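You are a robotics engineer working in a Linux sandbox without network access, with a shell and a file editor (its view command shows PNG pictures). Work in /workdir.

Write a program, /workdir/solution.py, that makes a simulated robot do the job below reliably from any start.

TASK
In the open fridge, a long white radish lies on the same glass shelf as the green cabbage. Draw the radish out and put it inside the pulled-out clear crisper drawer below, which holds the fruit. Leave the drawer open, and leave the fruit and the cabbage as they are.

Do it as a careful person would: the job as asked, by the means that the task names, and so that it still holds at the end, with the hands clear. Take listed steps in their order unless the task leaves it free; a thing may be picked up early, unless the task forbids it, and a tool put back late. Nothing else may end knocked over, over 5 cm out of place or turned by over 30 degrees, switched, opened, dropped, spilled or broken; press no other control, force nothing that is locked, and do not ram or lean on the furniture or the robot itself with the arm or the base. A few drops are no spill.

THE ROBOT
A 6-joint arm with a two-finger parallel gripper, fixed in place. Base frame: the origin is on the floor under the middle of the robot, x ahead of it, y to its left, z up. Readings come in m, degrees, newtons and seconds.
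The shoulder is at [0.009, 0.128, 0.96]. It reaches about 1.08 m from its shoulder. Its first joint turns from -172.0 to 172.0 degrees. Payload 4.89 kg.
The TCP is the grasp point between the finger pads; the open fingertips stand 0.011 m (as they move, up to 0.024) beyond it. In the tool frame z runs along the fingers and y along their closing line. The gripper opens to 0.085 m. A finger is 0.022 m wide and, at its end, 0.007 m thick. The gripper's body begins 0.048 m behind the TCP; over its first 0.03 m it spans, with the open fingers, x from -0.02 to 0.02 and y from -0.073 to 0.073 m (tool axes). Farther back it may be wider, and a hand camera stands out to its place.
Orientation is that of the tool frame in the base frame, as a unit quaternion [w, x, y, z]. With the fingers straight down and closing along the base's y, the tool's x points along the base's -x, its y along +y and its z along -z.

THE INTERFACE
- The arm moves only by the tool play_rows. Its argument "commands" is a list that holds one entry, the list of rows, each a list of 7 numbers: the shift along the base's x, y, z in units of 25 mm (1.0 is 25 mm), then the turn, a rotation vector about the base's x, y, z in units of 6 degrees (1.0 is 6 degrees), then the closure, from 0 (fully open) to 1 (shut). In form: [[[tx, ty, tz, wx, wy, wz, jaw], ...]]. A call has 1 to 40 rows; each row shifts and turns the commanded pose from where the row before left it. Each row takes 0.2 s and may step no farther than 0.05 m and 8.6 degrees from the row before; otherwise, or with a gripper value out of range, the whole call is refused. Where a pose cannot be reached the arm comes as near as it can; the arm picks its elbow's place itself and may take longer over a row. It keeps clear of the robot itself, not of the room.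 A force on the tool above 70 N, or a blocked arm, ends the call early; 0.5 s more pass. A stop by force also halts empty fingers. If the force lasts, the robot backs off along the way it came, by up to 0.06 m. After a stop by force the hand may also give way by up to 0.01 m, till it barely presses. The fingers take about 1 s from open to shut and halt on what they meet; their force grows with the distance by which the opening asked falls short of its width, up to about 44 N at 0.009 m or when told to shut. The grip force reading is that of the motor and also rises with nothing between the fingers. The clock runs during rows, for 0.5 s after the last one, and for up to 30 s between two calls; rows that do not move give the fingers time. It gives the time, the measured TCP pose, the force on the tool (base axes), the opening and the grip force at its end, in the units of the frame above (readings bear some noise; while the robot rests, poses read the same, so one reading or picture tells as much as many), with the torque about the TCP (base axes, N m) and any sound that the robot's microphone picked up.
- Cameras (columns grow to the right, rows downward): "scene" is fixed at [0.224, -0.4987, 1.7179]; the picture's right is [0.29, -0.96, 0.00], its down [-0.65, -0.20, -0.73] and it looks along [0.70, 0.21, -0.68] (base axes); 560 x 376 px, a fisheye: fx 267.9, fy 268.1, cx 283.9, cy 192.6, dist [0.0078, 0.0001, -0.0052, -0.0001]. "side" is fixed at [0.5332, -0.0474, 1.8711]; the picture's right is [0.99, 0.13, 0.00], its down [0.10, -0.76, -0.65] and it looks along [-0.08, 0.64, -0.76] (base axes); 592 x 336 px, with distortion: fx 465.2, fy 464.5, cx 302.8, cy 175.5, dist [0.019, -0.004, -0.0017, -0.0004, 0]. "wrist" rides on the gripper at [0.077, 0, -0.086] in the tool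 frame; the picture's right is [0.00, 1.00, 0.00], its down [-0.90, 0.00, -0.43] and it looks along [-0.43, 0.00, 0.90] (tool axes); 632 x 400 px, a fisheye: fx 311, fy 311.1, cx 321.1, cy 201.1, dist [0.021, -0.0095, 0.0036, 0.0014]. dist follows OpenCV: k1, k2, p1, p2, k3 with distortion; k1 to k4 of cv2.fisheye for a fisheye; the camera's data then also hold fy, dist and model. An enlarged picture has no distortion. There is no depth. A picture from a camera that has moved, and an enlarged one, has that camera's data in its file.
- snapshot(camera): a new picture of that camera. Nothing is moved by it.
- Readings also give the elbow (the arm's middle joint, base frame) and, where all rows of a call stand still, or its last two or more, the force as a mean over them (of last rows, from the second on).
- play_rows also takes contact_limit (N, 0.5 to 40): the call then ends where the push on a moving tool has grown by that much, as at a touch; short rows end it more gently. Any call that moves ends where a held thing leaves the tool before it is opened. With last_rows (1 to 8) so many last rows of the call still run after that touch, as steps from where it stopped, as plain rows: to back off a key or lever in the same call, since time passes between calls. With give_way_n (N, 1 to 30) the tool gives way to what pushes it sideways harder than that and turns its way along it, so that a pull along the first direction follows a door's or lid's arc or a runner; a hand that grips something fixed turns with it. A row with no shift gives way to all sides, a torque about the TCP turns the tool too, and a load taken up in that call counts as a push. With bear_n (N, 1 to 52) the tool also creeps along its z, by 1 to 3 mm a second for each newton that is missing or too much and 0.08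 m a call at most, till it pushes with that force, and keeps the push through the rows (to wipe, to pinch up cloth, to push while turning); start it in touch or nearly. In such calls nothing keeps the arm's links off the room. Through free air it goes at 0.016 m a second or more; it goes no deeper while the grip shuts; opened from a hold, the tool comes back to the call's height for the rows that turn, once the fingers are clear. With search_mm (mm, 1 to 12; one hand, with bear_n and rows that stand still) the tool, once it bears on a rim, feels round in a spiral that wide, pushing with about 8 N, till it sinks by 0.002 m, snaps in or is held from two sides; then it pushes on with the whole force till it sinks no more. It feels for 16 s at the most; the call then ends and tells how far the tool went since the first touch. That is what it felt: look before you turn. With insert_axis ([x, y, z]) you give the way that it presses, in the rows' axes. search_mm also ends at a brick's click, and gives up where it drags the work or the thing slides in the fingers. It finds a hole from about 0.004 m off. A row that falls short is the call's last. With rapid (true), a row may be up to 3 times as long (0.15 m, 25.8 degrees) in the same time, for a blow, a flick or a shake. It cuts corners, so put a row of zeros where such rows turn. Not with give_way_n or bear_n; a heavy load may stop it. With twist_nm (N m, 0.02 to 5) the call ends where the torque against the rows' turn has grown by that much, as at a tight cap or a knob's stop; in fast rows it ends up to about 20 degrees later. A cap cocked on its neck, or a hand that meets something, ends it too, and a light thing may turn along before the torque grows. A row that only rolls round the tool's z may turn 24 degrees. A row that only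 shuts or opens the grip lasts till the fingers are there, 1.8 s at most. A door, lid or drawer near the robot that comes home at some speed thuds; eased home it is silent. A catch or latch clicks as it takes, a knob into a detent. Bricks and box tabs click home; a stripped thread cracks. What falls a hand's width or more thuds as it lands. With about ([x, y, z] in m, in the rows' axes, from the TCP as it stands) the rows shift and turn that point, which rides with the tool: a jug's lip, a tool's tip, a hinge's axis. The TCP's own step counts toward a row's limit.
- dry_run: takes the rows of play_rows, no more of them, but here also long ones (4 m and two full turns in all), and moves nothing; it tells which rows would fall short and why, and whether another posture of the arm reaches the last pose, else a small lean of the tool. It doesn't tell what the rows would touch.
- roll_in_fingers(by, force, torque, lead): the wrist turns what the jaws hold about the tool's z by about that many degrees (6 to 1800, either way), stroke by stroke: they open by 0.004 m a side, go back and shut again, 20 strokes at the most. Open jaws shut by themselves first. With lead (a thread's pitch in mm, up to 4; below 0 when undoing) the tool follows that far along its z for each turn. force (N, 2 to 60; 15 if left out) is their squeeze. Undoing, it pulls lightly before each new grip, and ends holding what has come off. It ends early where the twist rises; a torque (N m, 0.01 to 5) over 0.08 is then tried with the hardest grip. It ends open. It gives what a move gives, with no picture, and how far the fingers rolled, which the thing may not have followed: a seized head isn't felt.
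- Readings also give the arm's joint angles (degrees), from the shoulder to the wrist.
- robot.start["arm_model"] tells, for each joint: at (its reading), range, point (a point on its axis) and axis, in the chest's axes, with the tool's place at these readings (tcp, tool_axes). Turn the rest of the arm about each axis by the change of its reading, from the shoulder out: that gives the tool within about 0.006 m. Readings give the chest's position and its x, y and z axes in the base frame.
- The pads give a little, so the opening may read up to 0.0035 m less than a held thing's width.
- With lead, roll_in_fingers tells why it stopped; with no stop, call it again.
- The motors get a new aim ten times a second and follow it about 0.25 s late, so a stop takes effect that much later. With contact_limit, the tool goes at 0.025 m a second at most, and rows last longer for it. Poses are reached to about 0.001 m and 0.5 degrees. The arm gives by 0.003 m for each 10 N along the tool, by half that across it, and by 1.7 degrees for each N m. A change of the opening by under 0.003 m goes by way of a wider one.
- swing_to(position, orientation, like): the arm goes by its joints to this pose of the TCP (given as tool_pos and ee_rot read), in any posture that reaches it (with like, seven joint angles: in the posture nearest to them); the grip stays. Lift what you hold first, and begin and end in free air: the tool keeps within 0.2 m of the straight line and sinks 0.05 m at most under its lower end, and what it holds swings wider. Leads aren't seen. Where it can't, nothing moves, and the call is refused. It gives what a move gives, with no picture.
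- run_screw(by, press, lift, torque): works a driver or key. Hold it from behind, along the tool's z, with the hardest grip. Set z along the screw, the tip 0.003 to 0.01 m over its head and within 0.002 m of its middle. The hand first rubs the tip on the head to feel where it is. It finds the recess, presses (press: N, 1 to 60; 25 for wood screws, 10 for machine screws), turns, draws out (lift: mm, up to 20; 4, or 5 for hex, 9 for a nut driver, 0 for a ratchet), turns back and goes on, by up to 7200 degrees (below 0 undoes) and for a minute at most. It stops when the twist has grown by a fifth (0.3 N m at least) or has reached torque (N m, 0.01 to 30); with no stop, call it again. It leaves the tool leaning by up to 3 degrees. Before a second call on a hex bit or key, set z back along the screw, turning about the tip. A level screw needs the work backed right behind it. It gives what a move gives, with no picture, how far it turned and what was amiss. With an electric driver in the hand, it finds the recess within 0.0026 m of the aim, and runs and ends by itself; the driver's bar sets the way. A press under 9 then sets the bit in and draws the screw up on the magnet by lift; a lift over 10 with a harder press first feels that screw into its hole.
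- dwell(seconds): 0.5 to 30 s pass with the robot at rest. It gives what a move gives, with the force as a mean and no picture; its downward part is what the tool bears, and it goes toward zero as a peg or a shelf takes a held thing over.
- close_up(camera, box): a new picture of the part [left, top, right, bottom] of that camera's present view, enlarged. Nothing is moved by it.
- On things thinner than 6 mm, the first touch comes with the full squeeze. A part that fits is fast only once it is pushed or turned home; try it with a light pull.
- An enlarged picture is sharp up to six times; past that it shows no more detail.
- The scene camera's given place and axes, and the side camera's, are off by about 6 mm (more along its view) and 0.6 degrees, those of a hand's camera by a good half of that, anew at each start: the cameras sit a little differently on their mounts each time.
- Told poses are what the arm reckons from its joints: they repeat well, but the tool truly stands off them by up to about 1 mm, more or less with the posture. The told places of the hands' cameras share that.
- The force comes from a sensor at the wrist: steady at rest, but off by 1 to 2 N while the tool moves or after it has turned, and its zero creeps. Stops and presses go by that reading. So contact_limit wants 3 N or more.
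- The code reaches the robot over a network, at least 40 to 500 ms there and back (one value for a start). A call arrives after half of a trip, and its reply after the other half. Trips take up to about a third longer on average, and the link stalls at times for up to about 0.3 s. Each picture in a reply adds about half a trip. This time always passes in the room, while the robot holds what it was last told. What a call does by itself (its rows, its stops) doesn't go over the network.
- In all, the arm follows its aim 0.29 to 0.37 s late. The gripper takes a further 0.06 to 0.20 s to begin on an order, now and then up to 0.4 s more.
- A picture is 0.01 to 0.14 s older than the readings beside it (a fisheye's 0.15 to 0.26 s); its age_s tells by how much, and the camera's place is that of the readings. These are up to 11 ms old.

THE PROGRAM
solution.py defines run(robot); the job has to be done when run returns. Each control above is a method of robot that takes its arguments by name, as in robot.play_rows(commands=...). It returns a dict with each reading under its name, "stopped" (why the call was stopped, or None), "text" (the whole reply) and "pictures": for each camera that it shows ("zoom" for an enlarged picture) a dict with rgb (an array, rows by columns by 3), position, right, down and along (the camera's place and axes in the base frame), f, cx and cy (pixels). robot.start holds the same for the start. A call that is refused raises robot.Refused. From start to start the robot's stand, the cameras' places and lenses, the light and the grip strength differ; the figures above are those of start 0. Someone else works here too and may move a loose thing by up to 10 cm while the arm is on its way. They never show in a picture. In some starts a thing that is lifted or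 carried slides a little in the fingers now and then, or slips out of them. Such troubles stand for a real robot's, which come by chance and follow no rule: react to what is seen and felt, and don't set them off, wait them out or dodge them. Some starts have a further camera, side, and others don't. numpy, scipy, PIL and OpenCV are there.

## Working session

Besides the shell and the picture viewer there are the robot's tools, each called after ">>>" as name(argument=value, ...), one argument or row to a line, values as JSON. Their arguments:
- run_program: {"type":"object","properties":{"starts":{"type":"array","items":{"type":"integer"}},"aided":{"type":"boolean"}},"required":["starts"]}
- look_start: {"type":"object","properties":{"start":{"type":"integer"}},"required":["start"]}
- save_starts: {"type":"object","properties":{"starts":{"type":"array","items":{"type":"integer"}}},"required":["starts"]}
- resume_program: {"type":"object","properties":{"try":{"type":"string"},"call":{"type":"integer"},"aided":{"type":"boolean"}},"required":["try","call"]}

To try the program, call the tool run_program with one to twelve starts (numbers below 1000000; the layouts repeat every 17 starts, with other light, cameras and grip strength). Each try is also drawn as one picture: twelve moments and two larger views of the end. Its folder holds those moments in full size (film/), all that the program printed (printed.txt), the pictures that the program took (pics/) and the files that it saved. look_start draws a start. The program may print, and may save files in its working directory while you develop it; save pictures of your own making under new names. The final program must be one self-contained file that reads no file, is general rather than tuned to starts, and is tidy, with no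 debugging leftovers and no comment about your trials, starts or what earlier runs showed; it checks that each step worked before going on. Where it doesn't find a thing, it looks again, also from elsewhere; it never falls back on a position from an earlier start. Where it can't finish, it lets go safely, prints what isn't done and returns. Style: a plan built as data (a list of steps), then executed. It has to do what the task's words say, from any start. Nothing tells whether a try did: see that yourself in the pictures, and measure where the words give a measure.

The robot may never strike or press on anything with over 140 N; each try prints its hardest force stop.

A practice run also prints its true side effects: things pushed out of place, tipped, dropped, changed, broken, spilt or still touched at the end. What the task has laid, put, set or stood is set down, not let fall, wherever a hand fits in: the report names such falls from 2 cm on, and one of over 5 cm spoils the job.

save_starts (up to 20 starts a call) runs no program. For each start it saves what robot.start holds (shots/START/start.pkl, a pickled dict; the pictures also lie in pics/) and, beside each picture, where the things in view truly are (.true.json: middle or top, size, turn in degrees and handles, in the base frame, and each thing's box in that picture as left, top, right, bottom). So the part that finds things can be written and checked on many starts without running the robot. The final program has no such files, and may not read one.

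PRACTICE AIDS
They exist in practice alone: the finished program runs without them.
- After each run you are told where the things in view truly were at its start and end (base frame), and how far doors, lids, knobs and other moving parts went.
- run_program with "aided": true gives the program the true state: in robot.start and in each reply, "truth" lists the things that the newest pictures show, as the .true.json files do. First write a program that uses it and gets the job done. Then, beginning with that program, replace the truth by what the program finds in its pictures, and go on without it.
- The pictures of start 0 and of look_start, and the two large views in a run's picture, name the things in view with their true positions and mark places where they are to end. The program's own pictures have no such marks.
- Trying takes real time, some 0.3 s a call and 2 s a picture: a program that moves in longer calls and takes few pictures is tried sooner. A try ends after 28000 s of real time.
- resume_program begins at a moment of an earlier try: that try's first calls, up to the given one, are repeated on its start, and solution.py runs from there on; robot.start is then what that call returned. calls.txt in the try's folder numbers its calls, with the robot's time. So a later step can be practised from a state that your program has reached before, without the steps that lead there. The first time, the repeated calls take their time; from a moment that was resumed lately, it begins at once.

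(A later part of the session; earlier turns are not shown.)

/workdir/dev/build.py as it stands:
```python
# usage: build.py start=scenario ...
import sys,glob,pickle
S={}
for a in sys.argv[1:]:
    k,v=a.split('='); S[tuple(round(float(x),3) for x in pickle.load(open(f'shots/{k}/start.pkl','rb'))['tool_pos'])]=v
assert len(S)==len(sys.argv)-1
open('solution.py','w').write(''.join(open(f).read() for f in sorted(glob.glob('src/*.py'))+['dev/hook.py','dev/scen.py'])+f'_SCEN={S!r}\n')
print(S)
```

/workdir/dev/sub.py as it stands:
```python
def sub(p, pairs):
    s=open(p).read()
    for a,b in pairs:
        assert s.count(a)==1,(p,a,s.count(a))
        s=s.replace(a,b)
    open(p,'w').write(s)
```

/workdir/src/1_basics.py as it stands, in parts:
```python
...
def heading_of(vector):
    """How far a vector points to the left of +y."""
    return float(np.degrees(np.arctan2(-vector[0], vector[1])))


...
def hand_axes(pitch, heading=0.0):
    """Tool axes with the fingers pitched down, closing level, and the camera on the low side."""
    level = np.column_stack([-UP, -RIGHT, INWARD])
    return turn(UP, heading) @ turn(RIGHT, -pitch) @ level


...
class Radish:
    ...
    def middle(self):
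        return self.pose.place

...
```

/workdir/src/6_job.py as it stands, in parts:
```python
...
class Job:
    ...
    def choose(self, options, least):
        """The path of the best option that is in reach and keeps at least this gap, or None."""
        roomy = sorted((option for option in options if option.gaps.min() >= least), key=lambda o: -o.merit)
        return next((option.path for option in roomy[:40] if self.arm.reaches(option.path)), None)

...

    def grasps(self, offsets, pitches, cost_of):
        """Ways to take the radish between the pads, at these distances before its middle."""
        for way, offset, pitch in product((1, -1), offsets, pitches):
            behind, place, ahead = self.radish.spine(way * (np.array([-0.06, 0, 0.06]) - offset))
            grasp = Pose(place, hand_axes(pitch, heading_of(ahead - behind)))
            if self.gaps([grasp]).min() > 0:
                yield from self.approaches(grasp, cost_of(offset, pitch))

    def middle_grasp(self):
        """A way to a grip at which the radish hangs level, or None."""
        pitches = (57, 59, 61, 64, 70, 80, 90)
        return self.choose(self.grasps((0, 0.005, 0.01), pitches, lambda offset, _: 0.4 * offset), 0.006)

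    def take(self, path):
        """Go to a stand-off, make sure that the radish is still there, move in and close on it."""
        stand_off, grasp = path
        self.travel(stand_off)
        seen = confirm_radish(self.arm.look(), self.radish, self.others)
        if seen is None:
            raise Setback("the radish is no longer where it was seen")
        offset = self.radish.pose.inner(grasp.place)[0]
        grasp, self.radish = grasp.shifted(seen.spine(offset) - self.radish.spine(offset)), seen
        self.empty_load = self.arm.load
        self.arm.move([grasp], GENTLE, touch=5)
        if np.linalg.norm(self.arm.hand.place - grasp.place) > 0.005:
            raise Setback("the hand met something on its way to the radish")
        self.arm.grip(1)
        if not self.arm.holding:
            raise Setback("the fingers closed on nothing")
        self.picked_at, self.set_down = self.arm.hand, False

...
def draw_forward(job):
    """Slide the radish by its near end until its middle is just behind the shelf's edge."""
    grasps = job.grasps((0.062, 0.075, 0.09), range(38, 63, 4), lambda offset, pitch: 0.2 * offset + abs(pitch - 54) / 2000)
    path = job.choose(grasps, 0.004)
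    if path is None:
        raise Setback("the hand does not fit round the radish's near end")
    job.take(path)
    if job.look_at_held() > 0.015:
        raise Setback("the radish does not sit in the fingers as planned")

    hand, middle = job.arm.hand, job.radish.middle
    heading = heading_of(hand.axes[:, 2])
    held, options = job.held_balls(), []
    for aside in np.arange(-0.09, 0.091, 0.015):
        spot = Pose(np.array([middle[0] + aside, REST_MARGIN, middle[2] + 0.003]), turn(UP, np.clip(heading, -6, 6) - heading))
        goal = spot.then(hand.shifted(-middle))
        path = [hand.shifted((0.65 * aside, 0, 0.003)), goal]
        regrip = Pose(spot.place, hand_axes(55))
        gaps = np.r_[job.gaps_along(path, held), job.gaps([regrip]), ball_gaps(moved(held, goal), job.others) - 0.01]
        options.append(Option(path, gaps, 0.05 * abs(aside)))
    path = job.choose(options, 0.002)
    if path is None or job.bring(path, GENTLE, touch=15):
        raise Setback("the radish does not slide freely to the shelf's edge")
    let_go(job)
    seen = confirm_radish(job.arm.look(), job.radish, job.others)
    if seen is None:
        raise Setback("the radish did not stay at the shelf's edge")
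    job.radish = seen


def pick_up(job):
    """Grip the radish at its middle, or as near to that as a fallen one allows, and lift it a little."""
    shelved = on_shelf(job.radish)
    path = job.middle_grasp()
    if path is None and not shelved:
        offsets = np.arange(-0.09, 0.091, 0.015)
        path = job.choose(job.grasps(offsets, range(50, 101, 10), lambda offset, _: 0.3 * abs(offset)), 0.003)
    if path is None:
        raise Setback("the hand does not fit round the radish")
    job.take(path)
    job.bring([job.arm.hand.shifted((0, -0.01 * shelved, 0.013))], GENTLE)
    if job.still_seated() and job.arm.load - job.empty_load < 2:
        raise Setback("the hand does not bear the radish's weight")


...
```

```bash
cd /workdir && python - <<'E'
import sys; sys.path.insert(0,'dev')
from sub import sub
sub('src/6_job.py',[
('''    def grasps(self, offsets, pitches, cost_of):
        """Ways to take the radish between the pads, at these distances before its middle."""
        for way, offset, pitch in product((1, -1), offsets, pitches):''','''    def grasps(self, offsets, pitches, cost_of, skews=(0,)):
        """Ways to take the radish between the pads, at these distances before its middle."""
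        for way, offset, pitch, skew in product((1, -1), offsets, pitches, skews):'''),
("hand_axes(pitch, heading_of(ahead - behind)))","hand_axes(pitch, heading_of(ahead - behind) + skew))"),
('''    def take(self, path):''','''    def end_grasp(self):
        """A way to a grip on the end that points out of the fridge, as square as can be, or None."""
        def cost_of(offset, pitch):
            return 2 * offset ** 2 + abs(pitch - 54) / 2000

        paths = (self.choose(self.grasps((0.075, 0.09, 0.105), range(38, 63, 4), cost_of, skews), 0.004)
                 for skews in ((0,), (-12, 12), (-24, 24)))
        return next(filter(None, paths), None)

    def any_grasp(self):
        """A way to a grip as near to the middle as a fallen radish allows, or None."""
        offsets, pitches = np.arange(-0.09, 0.091, 0.015), range(50, 101, 10)
        return self.choose(self.grasps(offsets, pitches, lambda offset, _: 0.3 * abs(offset)), 0.003)

    def take(self, path):'''),
('''    grasps = job.grasps((0.062, 0.075, 0.09), range(38, 63, 4), lambda offset, pitch: 0.2 * offset + abs(pitch - 54) / 2000)
    path = job.choose(grasps, 0.004)
''','''    path = job.end_grasp()
'''),
('''    path = job.middle_grasp()
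    if path is None and not shelved:
        offsets = np.arange(-0.09, 0.091, 0.015)
        path = job.choose(job.grasps(offsets, range(50, 101, 10), lambda offset, _: 0.3 * abs(offset)), 0.003)
''','''    path = job.middle_grasp() or (None if shelved else job.any_grasp())
'''),
])
E
python dev/t10.py | awk 'NR<=2 || NR==5 || NR>=17'
python dev/build.py "41=_drop(-12,0)" "42=_drop(-15,2)" "43=_drop(-19,1)" "44=_drop(-26,2)" "45=_move(-0.005,0.095,0)" "46=_move(-0.07,0.03,25)" >/dev/null && python -c "import solution" && echo ok
```

```text
0 0 0 -0.01 11 grip [43, -17, 33] p54 h-2; grip [19, 6, 38] p57 h-6; to [-10, -115, 51] p57 h-90
0 0 0 0.09 11 grip [43, -17, 33] p54 h-2; grip [19, 6, 38] p57 h-6; to [-10, -115, 51] p57 h-90
0 0.1 0 -0.01 8 grip [42, 53, 32] p42 h-11; grip [20, 6, 38] p57 h-2; to [-10, -115, 51] p57 h-90
-0.09 0.02 45 -0.01 11 grip [8, 20, 33] p54 h19; grip [-36, 7, 38] p57 h26; to [-10, -115, 51] p57 h-90
-0.09 0.02 45 0.09 11 grip [8, 20, 33] p54 h19; grip [-36, 7, 38] p57 h26; to [-10, -115, 51] p57 h-90
-0.1 0 -45 -0.01 6 grip [-108, 11, 33] p54 h-23; no middle grasp
-0.1 0 -45 0.09 6 grip [-108, 11, 33] p54 h-23; no middle grasp
ok
```

>>> run_program(
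  starts=[41,42,43,44,45,46],
  aided=true,
)

```text
start 41: the program ran to its end; ended at 170 s after 122 calls; force stops 0; side effects: none; picture: runs/018_start41/film.png
truly, at the start (base frame, m): white radish middle [0.691, 0.546, 1.198], turned -138.0 degrees; crisper top [0.532, 0.461, 0.989], turned -45.0 degrees; upper left door bin middle [0.054, 0.498, 1.432], turned -173.0 degrees; left fridge door middle [0.072, 0.578, 1.336], turned to 128.0 degrees (shut 0.0, open 130.0); sealing strip middle [-0.069, 0.502, 1.318], turned to 90.0 degrees (shut 0.0, open 90.0); lower left door bin middle [0.054, 0.498, 1.077], turned -173.0 degrees; orange middle [0.327, 0.496, 1.023], turned -45.0 degrees; apple middle [0.4, 0.424, 1.021], turned -25.0 degrees
truly, at the end (base frame, m): white radish middle [0.59, 0.427, 1.026], turned 159.0 degrees; crisper top [0.532, 0.461, 0.989], turned -45.0 degrees; crisper drawer middle [0.49, 0.42, 1.049], slid to 0.2499 (shut 0.0, open 0.25); orange middle [0.453, 0.376, 1.026], turned 27.0 degrees; apple middle [0.401, 0.424, 1.02], turned -25.0 degrees; orange middle [0.502, 0.323, 1.024], turned 95.0 degrees; orange middle [0.328, 0.496, 1.023], turned -45.0 degrees; orange middle [0.559, 0.277, 1.023], turned 165.0 degrees; leaf scrap middle [0.542, 0.416, 0.982], turned -45.0 degrees; glass shelf middle [0.711, 0.641, 1.367], turned -45.0 degrees; cabbage middle [0.79, 0.48, 1.245], turned -45.0 degrees; glass shelf middle [0.711, 0.641, 1.495], turned -45.0 degrees; left fridge door middle [0.072, 0.578, 1.336], turned to 128.0 degrees (shut 0.0, open 130.0); glass shelf middle [0.721, 0.651, 1.159], turned -45.0 degrees; upper left door bin middle [0.054, 0.498, 1.432], turned -173.0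 degrees; thermostat dial middle [0.667, 0.592, 1.63], turned to -22.5 degrees (shut -112.0, open 112.0)
truly, parts that move: left fridge door turns from 0 (shut) to 130 (open) degrees: 128 at the start, 128 to 128 on the way, 128 at the end; sealing strip turns from 0 (shut) to 90 (open) degrees: 90 at the start, 90 to 90 on the way, 90 at the end; crisper drawer slides from 0 (shut) to 250 (open) mm: 250 at the start, 249.9 to 250 on the way, 249.9 at the end; right fridge door turns from 0 (shut) to 125 (open) degrees: 117 at the start, 117 to 117 on the way, 117 at the end; thermostat dial turns from -112 (shut) to 112 (open) degrees: -22.5 at the start, -22.5 to -22.5 on the way, -22.5 at the end; upper freezer drawer slides from 0 (shut) to 360 (open) mm: 0 at the start, 0 to 0 on the way, 0 at the end
Could not carry it over the drawer: injected drop.
Done: the radish lies in the open crisper drawer.

start 42: the program ran to its end; ended at 134 s after 90 calls; force stops 0; side effects: none; picture: runs/018_start42/film.png
truly, at the start (base frame, m): white radish middle [0.585, 0.581, 1.198], turned -138.0 degrees; crisper top [0.425, 0.497, 0.989], turned -45.0 degrees; upper left door bin middle [-0.052, 0.533, 1.432], turned -173.0 degrees; left fridge door middle [-0.034, 0.613, 1.336], turned to 128.0 degrees (shut 0.0, open 130.0); sealing strip middle [-0.175, 0.537, 1.318], turned to 90.0 degrees (shut 0.0, open 90.0); lower left door bin middle [-0.052, 0.533, 1.077], turned -173.0 degrees; orange middle [0.221, 0.531, 1.023], turned -45.0 degrees; apple middle [0.294, 0.459, 1.021], turned -25.0 degrees
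truly, at the end (base frame, m): white radish middle [0.479, 0.455, 1.026], turned 158.0 degrees; crisper top [0.426, 0.497, 0.989], turned -45.0 degrees; crisper drawer middle [0.384, 0.455, 1.049], slid to 0.2493 (shut 0.0, open 0.25); orange middle [0.347, 0.412, 1.026], turned 27.0 degrees; apple middle [0.295, 0.46, 1.02], turned -25.0 degrees; orange middle [0.396, 0.359, 1.024], turned 95.0 degrees; orange middle [0.222, 0.531, 1.023], turned -45.0 degrees; orange middle [0.454, 0.313, 1.023], turned 165.0 degrees; glass shelf middle [0.605, 0.676, 1.367], turned -45.0 degrees; cabbage middle [0.684, 0.516, 1.245], turned -45.0 degrees; leaf scrap middle [0.499, 0.453, 0.982], turned -45.0 degrees; glass shelf middle [0.605, 0.677, 1.495], turned -45.0 degrees; left fridge door middle [-0.034, 0.613, 1.336], turned to 128.0 degrees (shut 0.0, open 130.0); upper left door bin middle [-0.052, 0.533, 1.432], turned -173.0 degrees; glass shelf middle [0.615, 0.686, 1.159], turned -45.0 degrees; lower right door bin middle [0.433, 0.042, 1.302], turned 72.0 degrees
truly, parts that move: left fridge door turns from 0 (shut) to 130 (open) degrees: 128 at the start, 128 to 128 on the way, 128 at the end; sealing strip turns from 0 (shut) to 90 (open) degrees: 90 at the start, 90 to 90 on the way, 90 at the end; crisper drawer slides from 0 (shut) to 250 (open) mm: 250 at the start, 249.3 to 250 on the way, 249.3 at the end; right fridge door turns from 0 (shut) to 125 (open) degrees: 117 at the start, 117 to 117 on the way, 117 at the end; upper freezer drawer slides from 0 (shut) to 360 (open) mm: 0 at the start, 0 to 0 on the way, 0 at the end
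The radish slid in the fingers and now slopes by 88 degrees.
Done: the radish lies in the open crisper drawer.

start 43: the program ran to its end; ended at 135 s after 111 calls; force stops 0; side effects: none; picture: runs/018_start43/film.png
truly, at the start (base frame, m): white radish middle [0.62, 0.546, 1.198], turned -138.0 degrees; crisper top [0.461, 0.461, 0.989], turned -45.0 degrees; upper right door bin middle [0.468, 0.007, 1.507], turned 72.0 degrees; lower right door bin middle [0.468, 0.007, 1.302], turned 72.0 degrees; right fridge door middle [0.55, 0.01, 1.337], turned to 117.0 degrees (shut 0.0, open 125.0); orange middle [0.489, 0.277, 1.023], turned 165.0 degrees; orange middle [0.431, 0.323, 1.024], turned 95.0 degrees
truly, at the end (base frame, m): white radish middle [0.457, 0.406, 1.026], turned 132.0 degrees; crisper top [0.461, 0.461, 0.989], turned -45.0 degrees; crisper drawer middle [0.419, 0.42, 1.049], slid to 0.2499 (shut 0.0, open 0.25); orange middle [0.382, 0.376, 1.026], turned 27.0 degrees; apple middle [0.33, 0.424, 1.02], turned -25.0 degrees; orange middle [0.431, 0.323, 1.024], turned 95.0 degrees; orange middle [0.257, 0.496, 1.023], turned -45.0 degrees; orange middle [0.488, 0.276, 1.023], turned 166.0 degrees; glass shelf middle [0.64, 0.641, 1.367], turned -45.0 degrees; cabbage middle [0.719, 0.48, 1.245], turned -45.0 degrees; leaf scrap middle [0.535, 0.418, 0.982], turned -45.0 degrees; left fridge door middle [0.001, 0.578, 1.336], turned to 128.0 degrees (shut 0.0, open 130.0); glass shelf middle [0.641, 0.641, 1.495], turned -45.0 degrees; upper left door bin middle [-0.017, 0.498, 1.432], turned -173.0 degrees; glass shelf middle [0.65, 0.651, 1.159], turned -45.0 degrees; lower right door bin middle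 [0.468, 0.007, 1.302], turned 72.0 degrees
truly, parts that move: right fridge door turns from 0 (shut) to 125 (open) degrees: 117 at the start, 117 to 117 on the way, 117 at the end; crisper drawer slides from 0 (shut) to 250 (open) mm: 250 at the start, 249.9 to 250 on the way, 249.9 at the end; left fridge door turns from 0 (shut) to 130 (open) degrees: 128 at the start, 128 to 128 on the way, 128 at the end
The radish slid in the fingers and now slopes by 71 degrees.
The radish slid in the fingers and now slopes by 84 degrees.
Could not lay it flat: the radish slipped out of the fingers.
Done: the radish lies in the open crisper drawer.

start 44: the program ran to its end; ended at 181 s after 117 calls; force stops 0; side effects: radish was dropped, not set down; white radish was let fall 7 cm into its place; picture: runs/018_start44/film.png
truly, at the start (base frame, m): white radish middle [0.656, 0.581, 1.198], turned -138.0 degrees; crisper top [0.496, 0.497, 0.989], turned -45.0 degrees; upper left door bin middle [0.018, 0.534, 1.432], turned -173.0 degrees; left fridge door middle [0.036, 0.613, 1.336], turned to 128.0 degrees (shut 0.0, open 130.0); sealing strip middle [-0.104, 0.537, 1.318], turned to 90.0 degrees (shut 0.0, open 90.0); apple middle [0.365, 0.459, 1.021], turned -25.0 degrees; orange middle [0.292, 0.531, 1.023], turned -45.0 degrees; orange middle [0.417, 0.412, 1.026], turned 27.0 degrees; lower left door bin middle [0.018, 0.534, 1.077], turned -173.0 degrees; crisper drawer middle [0.455, 0.455, 1.049], slid to 0.25 (shut 0.0, open 0.25); orange middle [0.466, 0.358, 1.024], turned 95.0 degrees; lower right door bin middle [0.503, 0.042, 1.302], turned 72.0 degrees; upper right door bin middle [0.503, 0.042, 1.507], turned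 72.0 degrees
truly, at the end (base frame, m): white radish middle [0.496, 0.495, 1.022], turned 132.0 degrees; crisper top [0.496, 0.497, 0.989], turned -45.0 degrees; crisper drawer middle [0.455, 0.455, 1.049], slid to 0.2498 (shut 0.0, open 0.25); orange middle [0.415, 0.409, 1.026], turned 27.0 degrees; apple middle [0.366, 0.459, 1.02], turned -25.0 degrees; orange middle [0.466, 0.357, 1.024], turned 97.0 degrees; orange middle [0.292, 0.531, 1.023], turned -45.0 degrees; orange middle [0.524, 0.313, 1.023], turned 165.0 degrees; glass shelf middle [0.675, 0.676, 1.367], turned -45.0 degrees; cabbage middle [0.754, 0.516, 1.245], turned -45.0 degrees; leaf scrap middle [0.57, 0.453, 0.982], turned -45.0 degrees; glass shelf middle [0.676, 0.677, 1.495], turned -45.0 degrees; left fridge door middle [0.036, 0.613, 1.336], turned to 128.0 degrees (shut 0.0, open 130.0); upper left door bin middle [0.018, 0.534, 1.432], turned -173.0 degrees; glass shelf middle [0.685, 0.686, 1.159], turned -45.0 degrees; lower right door bin middle [0.503, 0.042, 1.302], turned 72.0 degrees
truly, parts that move: left fridge door turns from 0 (shut) to 130 (open) degrees: 128 at the start, 128 to 128 on the way, 128 at the end; sealing strip turns from 0 (shut) to 90 (open) degrees: 90 at the start, 90 to 90 on the way, 90 at the end; crisper drawer slides from 0 (shut) to 250 (open) mm: 250 at the start, 249.7 to 250 on the way, 249.8 at the end; right fridge door turns from 0 (shut) to 125 (open) degrees: 117 at the start, 117 to 117 on the way, 117 at the end; upper freezer drawer slides from 0 (shut) to 360 (open) mm: 0 at the start, 0 to 0 on the way, 0 at the end
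Could not carry it over the drawer: the radish slipped out of the fingers.
Done: the radish lies in the open crisper drawer.

start 45: the program ran to its end; ended at 225 s after 147 calls; force stops 0; side effects: none; picture: runs/018_start45/film.png
truly, at the start (base frame, m): white radish middle [0.549, 0.546, 1.198], turned -138.0 degrees; crisper top [0.39, 0.461, 0.989], turned -45.0 degrees; lower right door bin middle [0.397, 0.007, 1.302], turned 72.0 degrees; right fridge door middle [0.479, 0.01, 1.337], turned to 117.0 degrees (shut 0.0, open 125.0); upper right door bin middle [0.397, 0.007, 1.507], turned 72.0 degrees; orange middle [0.418, 0.277, 1.023], turned 165.0 degrees; orange middle [0.36, 0.323, 1.024], turned 95.0 degrees; orange middle [0.311, 0.376, 1.026], turned 27.0 degrees; crisper drawer middle [0.348, 0.419, 1.049], slid to 0.25 (shut 0.0, open 0.25); apple middle [0.259, 0.424, 1.021], turned -25.0 degrees; leaf scrap middle [0.401, 0.416, 0.982], turned -45.0 degrees; cabbage middle [0.648, 0.48, 1.245], turned -45.0 degrees
truly, at the end (base frame, m): white radish middle [0.41, 0.452, 1.028], turned 139.0 degrees; crisper top [0.39, 0.461, 0.989], turned -45.0 degrees; crisper drawer middle [0.348, 0.419, 1.049], slid to 0.25 (shut 0.0, open 0.25); orange middle [0.311, 0.376, 1.026], turned 27.0 degrees; apple middle [0.259, 0.424, 1.021], turned -25.0 degrees; orange middle [0.36, 0.323, 1.024], turned 95.0 degrees; orange middle [0.186, 0.496, 1.023], turned -45.0 degrees; leaf scrap middle [0.306, 0.502, 0.982], turned -45.0 degrees; orange middle [0.418, 0.277, 1.023], turned 165.0 degrees; glass shelf middle [0.569, 0.64, 1.367], turned -45.0 degrees; leaf scrap middle [0.401, 0.416, 0.982], turned -45.0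 degrees; leaf crumb middle [0.416, 0.5, 0.982], turned -45.0 degrees; cabbage middle [0.653, 0.481, 1.245], turned -48.0 degrees; leaf scrap middle [0.464, 0.418, 0.982], turned -45.0 degrees; left fridge door middle [-0.07, 0.578, 1.336], turned to 128.0 degrees (shut 0.0, open 130.0); glass shelf middle [0.579, 0.65, 1.159], turned -45.0 degrees
truly, parts that move: right fridge door turns from 0 (shut) to 125 (open) degrees: 117 at the start, 117 to 117 on the way, 117 at the end; crisper drawer slides from 0 (shut) to 250 (open) mm: 250 at the start, 250 to 250 on the way, 250 at the end; left fridge door turns from 0 (shut) to 130 (open) degrees: 128 at the start, 128 to 128 on the way, 128 at the end; upper freezer drawer slides from 0 (shut) to 360 (open) mm: 0 at the start, 0 to 0 on the way, 0 at the end
Could not draw the radish to the shelf's edge: the hand does not come clear of the radish.
Could not draw the radish to the shelf's edge: the radish is no longer where it was seen.
Done: the radish lies in the open crisper drawer.

start 46: the program ran to its end; ended at 157 s after 126 calls; force stops 0; side effects: none; picture: runs/018_start46/film.png
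truly, at the start (base frame, m): white radish middle [0.585, 0.581, 1.198], turned -138.0 degrees; crisper top [0.426, 0.496, 0.989], turned -45.0 degrees; lower right door bin middle [0.433, 0.042, 1.302], turned 72.0 degrees; orange middle [0.453, 0.312, 1.023], turned 165.0 degrees; orange middle [0.396, 0.358, 1.024], turned 95.0 degrees; right fridge door middle [0.515, 0.045, 1.337], turned to 117.0 degrees (shut 0.0, open 125.0); orange middle [0.347, 0.411, 1.026], turned 27.0 degrees; crisper drawer middle [0.384, 0.455, 1.049], slid to 0.25 (shut 0.0, open 0.25); apple middle [0.294, 0.459, 1.021], turned -25.0 degrees; upper right door bin middle [0.433, 0.042, 1.507], turned 72.0 degrees; leaf scrap middle [0.436, 0.451, 0.982], turned -45.0 degrees; leaf scrap middle [0.499, 0.453, 0.982], turned -45.0 degrees; orange middle [0.222, 0.531, 1.023], turned -45.0 degrees; leaf scrap middle [0.341, 0.537, 0.982], turned -45.0 degrees; leaf crumb middle [0.452, 0.535, 0.982], turned -45.0 degrees; cabbage middle [0.684, 0.515, 1.245], turned -45.0 degrees
truly, at the end (base frame, m): white radish middle [0.43, 0.485, 1.021], turned 133.0 degrees; crisper top [0.426, 0.496, 0.989], turned -45.0 degrees; crisper drawer middle [0.384, 0.455, 1.049], slid to 0.25 (shut 0.0, open 0.25); orange middle [0.347, 0.411, 1.026], turned 27.0 degrees; apple middle [0.294, 0.459, 1.021], turned -25.0 degrees; orange middle [0.396, 0.358, 1.024], turned 95.0 degrees; orange middle [0.222, 0.531, 1.023], turned -45.0 degrees; leaf scrap middle [0.341, 0.537, 0.982], turned -45.0 degrees; orange middle [0.453, 0.312, 1.023], turned 165.0 degrees; glass shelf middle [0.605, 0.676, 1.367], turned -45.0 degrees; leaf scrap middle [0.436, 0.451, 0.982], turned -45.0 degrees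; cabbage middle [0.684, 0.515, 1.245], turned -45.0 degrees; leaf crumb middle [0.452, 0.535, 0.982], turned -45.0 degrees; leaf scrap middle [0.499, 0.453, 0.982], turned -45.0 degrees; glass shelf middle [0.606, 0.676, 1.495], turned -45.0 degrees; left fridge door middle [-0.034, 0.613, 1.336], turned to 128.0 degrees (shut 0.0, open 130.0)
truly, parts that move: right fridge door turns from 0 (shut) to 125 (open) degrees: 117 at the start, 117 to 117 on the way, 117 at the end; crisper drawer slides from 0 (shut) to 250 (open) mm: 250 at the start, 250 to 250 on the way, 250 at the end; left fridge door turns from 0 (shut) to 130 (open) degrees: 128 at the start, 128 to 128 on the way, 128 at the end; upper freezer drawer slides from 0 (shut) to 360 (open) mm: 0 at the start, 0 to 0 on the way, 0 at the end
Could not draw the radish to the shelf's edge: the radish is no longer where it was seen.
Done: the radish lies in the open crisper drawer.
```

```bash
cd /workdir && wc -l src/*.py && cat src/1_basics.py src/2_*.py
```

```text
  181 src/1_basics.py
  264 src/2_vision.py
  178 src/3_produce.py
   76 src/4_room.py
   93 src/5_arm.py
  478 src/6_job.py
 1270 total
"""Draw the white radish off its fridge shelf and lay it in the open crisper drawer.

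Everything is measured with the wrist camera. Places are given in the fridge's frame: its origin
is the middle of the lowest shelf's front edge, x runs to the right, y into the fridge and z up.
Lengths are in metres and angles in degrees. PLAN, at the end of the file, lists the steps.
"""
from dataclasses import dataclass, replace
from itertools import cycle, product
from typing import Callable, NamedTuple, Optional

import cv2
import numpy as np
from scipy.ndimage import binary_fill_holes, map_coordinates
from scipy.optimize import least_squares
from scipy.spatial.transform import Rotation

RIGHT, INWARD, UP = np.eye(3)

# The fridge's build, in its own frame.
DRAWER_FLOOR = -0.172
DRAWER_RIM = -0.045
DRAWER_SIDE = 0.225
DRAWER_FRONT = -0.26
DRAWER_BACK = 0.036

# Rough sizes of the produce; the pictures refine them.
FRUIT_RADIUS = 0.037
CABBAGE_RADIUS = 0.082
RADISH_RADIUS = 0.036
RADISH_LENGTH = 0.268


class Setback(Exception):
    """A step did not do what it should."""


# ---------------------------------------------------------------- geometry

def unit(vectors):
    vectors = np.asarray(vectors, float)
    return vectors / (np.linalg.norm(vectors, axis=-1, keepdims=True) + 1e-12)


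def turn(axis, degrees):
    return Rotation.from_rotvec(unit(axis) * degrees, degrees=True).as_matrix()


def turn_between(before, after):
    return Rotation.from_matrix(after @ before.T).as_rotvec(degrees=True)


def heading_of(vector):
    """How far a vector points to the left of +y."""
    return float(np.degrees(np.arctan2(-vector[0], vector[1])))


def wrapped(degrees, period=360):
    return (degrees + period / 2) % period - period / 2


def hand_axes(pitch, heading=0.0):
    """Tool axes with the fingers pitched down, closing level, and the camera on the low side."""
    level = np.column_stack([-UP, -RIGHT, INWARD])
    return turn(UP, heading) @ turn(RIGHT, -pitch) @ level


class Pose(NamedTuple):
    place: np.ndarray
    axes: np.ndarray

    def outer(self, points):
        return self.place + np.asarray(points) @ self.axes.T

    def inner(self, points):
        return (np.asarray(points) - self.place) @ self.axes

    def then(self, pose):
        return Pose(self.outer(pose.place), self.axes @ pose.axes)

    def inverse(self):
        return Pose(-self.place @ self.axes, self.axes.T)

    def shifted(self, shift):
        return Pose(self.place + shift, self.axes)

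    def backed(self, distance):
        return self.shifted(-distance * self.axes[:, 2])


ORIGIN = Pose(np.zeros(3), np.eye(3))


def poses_along(start, path, shift=0.012, angle=5.0):
    """The poses from start through a path, in steps of at most this shift and angle."""
    poses = []
    for goal in path:
        way, spin = goal.place - start.place, turn_between(start.axes, goal.axes)
        count = int(np.ceil(max(np.linalg.norm(way) / shift, np.linalg.norm(spin) / angle, 1)))
        shares = np.arange(1, count + 1)[:, None] / count
        spins = Rotation.from_rotvec(shares * spin, degrees=True).as_matrix()
        poses += map(Pose, start.place + shares * way, spins @ start.axes)
        start = goal
    return poses


def moved(balls, pose):
    """Balls are rows of x, y, z and radius; this carries them from a pose's frame outward."""
    return np.column_stack([pose.outer(balls[:, :3]), balls[:, 3]])


@dataclass(frozen=True)
class Radish:
    """A slightly bent chain of balls that lies along the x axis of its pose."""
    pose: Pose
    length: float = RADISH_LENGTH
    radii: tuple = (0.021, 0.033, RADISH_RADIUS, 0.033, 0.021)
    bend: tuple = (0.0, 0.0, 0.0)

    @classmethod
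    def lying(cls, middle, along):
        along = unit(along)
        across = unit(np.cross(UP + 1e-3 * RIGHT, along))
        return cls(Pose(np.asarray(middle), np.column_stack([along, across, np.cross(along, across)])))

    @property
    def middle(self):
        return self.pose.place

    @property
    def along(self):
        return self.pose.axes[:, 0]

    @property
    def slope(self):
        return float(np.degrees(np.arcsin(min(1.0, abs(self.along[2])))))

    def spine(self, offsets):
        """Points of its centre line at these distances from its middle."""
        offsets = np.asarray(offsets, float)
        share = offsets / (self.length / 2)
        bow, wave = share ** 2 - 0.25, 2 * share ** 3 - 0.9 * share
        sideways = self.bend[0] * bow + self.bend[1] * wave
        return self.pose.outer(np.stack([offsets, sideways, self.bend[2] * bow], -1))

    def balls(self):
        half = self.length / 2
        knots = [self.radii[0] - half, 0.045 - half, 0, half - 0.045, half - self.radii[-1]]
        offsets = np.linspace(knots[0], knots[-1], 21)
        return np.column_stack([self.spine(offsets), np.interp(offsets, knots, self.radii)])

    def carried(self, before, after):
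        """Where it is once a hand that holds it has gone from one pose to another."""
        return replace(self, pose=after.then(before.inverse().then(self.pose)))

    def varied(self, change):
        """Changed by a shift (3), a swing (2), a length (1), radii (5) and a bend (3)."""
        swing = Rotation.from_rotvec([0, change[3], change[4]]).as_matrix()
        return Radish(Pose(self.middle + change[:3], self.pose.axes @ swing), self.length + change[5],
                      tuple(self.radii + change[6:11]), tuple(self.bend + change[11:14]))


def hand_balls(opening):
    """The hand and its camera in the tool frame."""
    half, reach = opening / 2, min(0.013, 0.3 * (0.085 - opening))
    pads = [(x, side * (half + r), z + reach, r)
            for side, x in product((-1, 1), (-0.007, 0.007))
            for z, r in ((0.007, 0.004), (-0.003, 0.005), (-0.014, 0.006), (-0.025, 0.007))]
    links = [(front * x, side * y, z, r)
             for side, front in product((-1, 1), (-1, 1))
             for x, y, z, r in ((0.006, half + 0.011, reach - 0.042, 0.013),
                                (0.004, 0.6 * half + 0.031, -0.06, 0.014),
                                (0.004, 0.2 * half + 0.051, -0.08, 0.014),
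                                (0.011, 0.5 * half + 0.008, -0.058, 0.008),
                                (0.012, 0.018, -0.1, 0.026))]
    palm = [(0, y, -0.065, 0.016) for y in (-0.015, 0, 0.015)]
    block = [(-0.046, y, z, 0.014) for y, z in product((-0.01, 0.01), (-0.085, -0.103))]
    camera = [(0.082, 0, -0.098, 0.018), (0.055, 0, -0.11, 0.008)]
    barrel = [(0, 0, z, 0.041) for z in np.linspace(-0.125, -0.245, 9)] + [(0, 0, -0.262, 0.047)]
    return np.array(pads + links + palm + block + camera + barrel)


# ---------------------------------------------------------------- pictures

class View:
    """A wrist picture as log brightness, redness and yellowness, with the camera that took it."""

    def __init__(self, picture, hand, opening, white=None):
        self.picture, self.opening, self.told_hand = picture, opening, hand
        axes = np.column_stack([picture[name] for name in ("right", "down", "along")])
        self.told_camera = Pose(np.asarray(picture["position"], float), axes)
        self.focal = np.array([picture["f"], picture.get("fy", picture["f"])])
        self.centre = np.array([picture["cx"], picture["cy"]])
        self.angles = np.linspace(0, 1.4, 400)
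        self.spread = self.lens(self.angles)

        smooth = cv2.GaussianBlur(np.asarray(picture["rgb"], np.float32), (0, 0), 1.0)
        red, self.light, blue = np.moveaxis(np.log(smooth + 6), -1, 0)
        red, yellow = red - self.light, self.light - blue
        lit = self.light > np.median(self.light) - 0.45
        self.white = white or (np.median(red[lit]), np.median(yellow[lit]))
        self.red, self.yellow = red - self.white[0], yellow - self.white[1]
        self.size = np.array(self.light.shape[::-1])
        outermost = np.linalg.norm(self.grid(1) - self.centre, axis=-1) > self.size[0] / 2
        self.corners = grown(outermost & (smooth.max(axis=-1) < 4), 4)
        self.colourful = smoothed((np.hypot(self.red, self.yellow) > 0.22) & (smooth.max(axis=-1) > 25), 9)
        self.put_in(ORIGIN)

    def put_in(self, frame, mount=ORIGIN):
        """Work in this frame from now on, with the camera off its told place by mount."""
        self.hand = frame.inverse().then(self.told_hand)
        self.camera = frame.inverse().then(self.told_camera).then(mount)
        return self

    def lens(self, angles):
        terms = list(self.picture.get("dist", []))
        if self.picture.get("model") == "fisheye":
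            plain = angles
        else:
            plain, terms = np.tan(angles), terms[:2] + terms[4:5]
        bent = plain * (1 + sum(k * plain ** (2 * n + 2) for n, k in enumerate(terms)))
        return np.maximum.accumulate(bent)

    def pixels(self, points):
        local = self.camera.inner(points)
        aside = np.hypot(local[..., 0], local[..., 1]) + 1e-9
        spread = np.interp(np.arctan2(aside, local[..., 2]), self.angles, self.spread)
        return self.centre + self.focal * local[..., :2] * (spread / aside)[..., None]

    def rays(self, pixels):
        flat = (pixels - self.centre) / self.focal
        angles = np.interp(np.linalg.norm(flat, axis=-1), self.spread, self.angles)[..., None]
        return np.concatenate([unit(flat) * np.sin(angles), np.cos(angles)], -1) @ self.camera.axes.T

    def shows(self, pixels, border=2):
        return np.all((pixels >= border) & (pixels <= self.size - 1 - border), axis=-1)

    def read(self, channel, pixels):
        nearest = np.clip(np.rint(pixels), 0, self.size - 1).astype(int)
        return channel[nearest[..., 1], nearest[..., 0]]

    def misses(self, rays, balls):
        """By how much each ray passes outside the nearest ball (below 0: through it)."""
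        offsets = balls[:, :3] - self.camera.place
        ahead = np.maximum(rays @ offsets.T, 0)
        aside = np.sqrt(np.maximum((offsets ** 2).sum(1) - ahead ** 2, 1e-12))
        return (aside - balls[:, 3]).min(axis=-1, initial=1.0)

    def grid(self, step):
        columns, rows = (np.arange(step // 2, size, step) for size in self.size)
        return np.stack(np.meshgrid(columns, rows), -1)

    def covered_by(self, balls, margin):
        misses = self.misses(self.rays(self.grid(4)), balls)
        return cv2.resize(misses, tuple(map(int, self.size))) < margin

    def hand_mask(self):
        near = hand_balls(self.opening)
        near = near[(near[:, 2] > -0.09) & (near[:, 0] < 0.03)]
        return self.covered_by(moved(near, self.hand), 0.005)


def grown(mask, by):
    return cv2.dilate(mask.astype(np.uint8), np.ones((2 * by + 1, 2 * by + 1), np.uint8)) > 0


def smoothed(mask, width=5):
    return cv2.medianBlur(mask.astype(np.uint8), width) > 0


# ---------------------------------------------------------------- finding the fridge

class Edge(NamedTuple):
    """A straight line to look for: a bright strip, or a step that is bright on one side."""
    start: tuple
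    end: tuple
    bright_side: Optional[tuple] = None


FRIDGE_EDGES = [
    Edge((-0.235, 0.002, -0.003), (0.235, 0.002, -0.003)),
    Edge((-0.235, -0.026, 0.205), (0.235, -0.026, 0.205)),
    Edge((-0.235, -0.025, 0.333), (0.235, -0.025, 0.333)),
    Edge((-0.277, -0.185, -0.16), (-0.277, -0.185, 0.3), (1, 1, 0)),
    Edge((0.277, -0.185, -0.16), (0.277, -0.185, 0.3), (-1, 1, 0)),
    Edge((-0.24, -0.185, -0.197), (0.24, -0.185, -0.197), (0, 1, 1)),
]
FINGER_EDGES = [edge for s in (-1, 1) for edge in (
    Edge((-0.008, s * 0.0428, 0.0116), (0.009, s * 0.0428, 0.0116), (0, -s, 0)),
    Edge((0.011, s * 0.0425, 0.0075), (0.011, s * 0.045, 0.0075), (1, 0, 1)),
    Edge((-0.0123, s * 0.0433, -0.02), (-0.0123, s * 0.0433, 0.007), (-1, -s, 0)))]


def frame_of(guess):
    """A guess at the fridge is its origin's x, y and z and its heading, in the base frame."""
    return Pose(np.array(guess[:3]), turn(UP, guess[3]))


def placed(guesses, points):
    """Points of the fridge in the base frame, for many guesses at once."""
    angles = np.radians(guesses[:, 3:4])
    x, y, z = np.asarray(points).T
    return guesses[:, None, :3] + np.stack([np.cos(angles) * x - np.sin(angles) * y,
                                            np.sin(angles) * x + np.cos(angles) * y,
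                                            np.zeros_like(angles) + z], -1)


def fruit_row_score(view, guesses):
    """How well a red band as wide as a fruit lies along the drawer's front, up to 1."""
    def redness(points):
        pixels = view.pixels(points)
        return np.where(view.shows(pixels), np.clip(view.read(view.red, pixels) / 0.22, -0.2, 1), 0.3)

    row = np.array([(x, DRAWER_FRONT + 0.8 * FRUIT_RADIUS, DRAWER_FLOOR + FRUIT_RADIUS)
                    for x in DRAWER_SIDE * np.r_[-1.02, np.linspace(-0.82, 0.82, 14), 1.02]])
    row = placed(guesses, row)
    ends, row = row[:, [0, -1]], row[:, 1:-1]
    aside = FRUIT_RADIUS * unit(np.cross(row - view.camera.place, row[:, -1:] - row[:, :1]))
    band = (redness(row + 0.5 * aside) + redness(row - 0.5 * aside)) / 2
    flank = np.maximum(redness(row + 1.15 * aside), redness(row - 1.15 * aside))
    return (band - flank).mean(axis=1) - 0.15 * redness(ends).clip(0).sum(axis=1)


def edge_pixels(view, edge, count, place):
    """Pixels along an edge and their unit normals, which point to its bright side."""
    points = np.linspace(edge.start, edge.end, count)
    pixels = view.pixels(place(points))
    along = unit(view.pixels(place(points + 1e-3 * unit(points[-1] - points[0]))) - pixels)
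    normals = along[..., ::-1] * (1, -1)
    if edge.bright_side:
        toward = view.pixels(place(points + 1e-3 * np.array(edge.bright_side))) - pixels
        normals = normals * np.sign((normals * toward).sum(-1, keepdims=True))
    return pixels, normals


def edge_score(view, guesses, slack):
    """How much of the fridge's edges shows within slack pixels of where each guess puts them."""
    peaks = cv2.dilate(view.light, np.ones((slack, slack), np.uint8))
    scores = []
    for edge in FRIDGE_EDGES:
        pixels, normals = edge_pixels(view, edge, 12, lambda points: placed(guesses, points))
        near, behind, far = (view.read(view.light, pixels + k * (slack + 2) * normals) for k in (1, -1, 2.5))
        if edge.bright_side:
            contrast = (np.minimum(near, far) - behind) / 0.6
        else:
            contrast = (view.read(peaks, pixels) - np.maximum(near, behind) - 0.03) / 0.15
        scores.append((contrast.clip(0, 1) * view.shows(pixels)).mean(axis=1))
    return np.mean(scores, axis=0)


def best_guess(score, guesses, spread, rounds=7):
    """Random search: keep the best guesses and scatter ever less around them."""
    random = np.random.default_rng(0)
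    for n in range(rounds):
        kept = guesses[np.argsort(-score(guesses))[:40]]
        scatter = random.normal(size=(1200, 4)) * spread * 0.65 ** n
        guesses = np.vstack([kept, np.repeat(kept, 30, axis=0) + scatter])
    scores = score(guesses)
    return guesses[scores.argmax()], scores.max()


def find_fruit_row(views, shoulder):
    """A rough guess at the fridge, anywhere in reach and open toward the arm, or None."""
    bearing, distance, height, skew = np.random.default_rng(0).uniform(
        (-180, 0.55, 0.0, -30), (180, 1.0, 0.35, 30), (30000, 4)).T
    guesses = np.column_stack([shoulder[0] - distance * np.sin(np.radians(bearing)),
                               shoulder[1] + distance * np.cos(np.radians(bearing)),
                               shoulder[2] + height, bearing + skew])
    guess, score = best_guess(lambda g: np.max([fruit_row_score(view, g) for view in views], axis=0),
                              guesses, (0.025, 0.025, 0.03, 4))
    return guess if score > 0.4 else None


def match_edges(view, edges, place, slack, usable=None):
    """Where the edges show near their places: points, pixels, normals and the edges' numbers."""
    steps = np.arange(-slack - 6, slack + 6.1, 0.5)
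    matches = []
    for number, edge in enumerate(edges):
        count = 30 if usable is not None else 8
        pixels, normals = edge_pixels(view, edge, count, place)
        probes = pixels[:, None] + steps[:, None] * normals[:, None]
        light = map_coordinates(view.light, [probes[..., 1], probes[..., 0]], order=1, mode="nearest")
        if edge.bright_side:
            dark, bright, beyond = np.exp([light[:, 9:-15], light[:, 15:-9], light[:, 21:-3]])
            contrast, least = (bright - dark) / np.maximum(bright, beyond), 0.18
        else:
            middle = (light[:, 9:-15] + light[:, 12:-12] + light[:, 15:-9]) / 3
            before, after = light[:, :-24], light[:, 24:]
            contrast, least = middle - (before + after) / 2 - 0.4 * abs(before - after), 0.06
        best = contrast.argmax(axis=1)
        found = pixels + steps[12 + best, None] * normals
        good = (contrast.max(axis=1) > least) & (abs(steps[12 + best]) < slack) & view.shows(found, 8)
        if usable is not None:
            good &= view.read(usable, found)
        points = np.linspace(edge.start, edge.end, count)
        matches.append((points[good], found[good], normals[good], np.full(good.sum(), number)))
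    return [np.concatenate(part) for part in zip(*matches)]


def mount_of(values):
    return Pose(np.array(values[:3]), Rotation.from_rotvec(values[3:], degrees=True).as_matrix())


def fit_fridge(views, guess, sides=2):
    """Fit the fridge's frame and the camera's seat on the hand to the fridge's and fingers' edges.

    Gives the refined guess and the mount, or None unless the lowest shelf and so many of the
    cabinet's sides bear the guess out.
    """
    usable = [~grown(view.put_in(ORIGIN).hand_mask() | view.corners | view.colourful, 5) for view in views]
    values, scale = np.r_[guess, np.zeros(6)], np.array([0.003] * 3 + [0.3] * 3)

    def errors(values, matches):
        frame, mount = frame_of(values[:4]), mount_of(values[4:])
        return [((view.put_in(frame, mount).pixels(view.hand.outer(points) if on_hand else points)
                  - found) * normals).sum(-1) for view, on_hand, points, found, normals, _ in matches]

    for slack in (12, 7, 4):
        matches = []
        for view, mask in zip(views, usable):
            view.put_in(frame_of(values[:4]), mount_of(values[4:]))
            matches.append((view, False, *match_edges(view, FRIDGE_EDGES, ORIGIN.outer, slack, mask)))
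            matches.append((view, True, *match_edges(view, FINGER_EDGES, view.hand.outer, 2 * slack - 4)))
        values = least_squares(lambda v: np.concatenate(errors(v, matches) + [v[4:] / scale]), values,
                               loss="cauchy", f_scale=slack / 4, x_scale=np.r_[scale[:4], scale]).x

    close = [match[-1][abs(error) < 2] for match, error in zip(matches, errors(values, matches)) if not match[1]]
    shelf, _, _, left, right, _ = np.bincount(np.concatenate(close), minlength=len(FRIDGE_EDGES))
    seen = shelf >= 8 and sum(count >= 8 for count in (left, right)) >= sides
    return (values[:4], mount_of(values[4:])) if seen else None


def find_fridge(views, rough):
    """Search for the cabinet's edges round a rough guess, mostly along its line of sight, and fit them."""
    def score(guesses):
        return sum(0.4 * fruit_row_score(view, guesses) + edge_score(view, guesses, 5) for view in views)

    for view in views:
        view.put_in(ORIGIN)
    random = np.random.default_rng(0)
    sight = frame_of(rough).outer((0, DRAWER_FRONT, DRAWER_FLOOR)) - views[0].camera.place
    guesses = rough + random.normal(size=(12000, 4)) * (0.025, 0.025, 0.025, 2.5)
    guesses[:, :3] += random.normal(0, 0.2, (len(guesses), 1)) * sight
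    return fit_fridge(views, best_guess(score, guesses, (0.012, 0.012, 0.015, 1.5))[0], sides=1)
```

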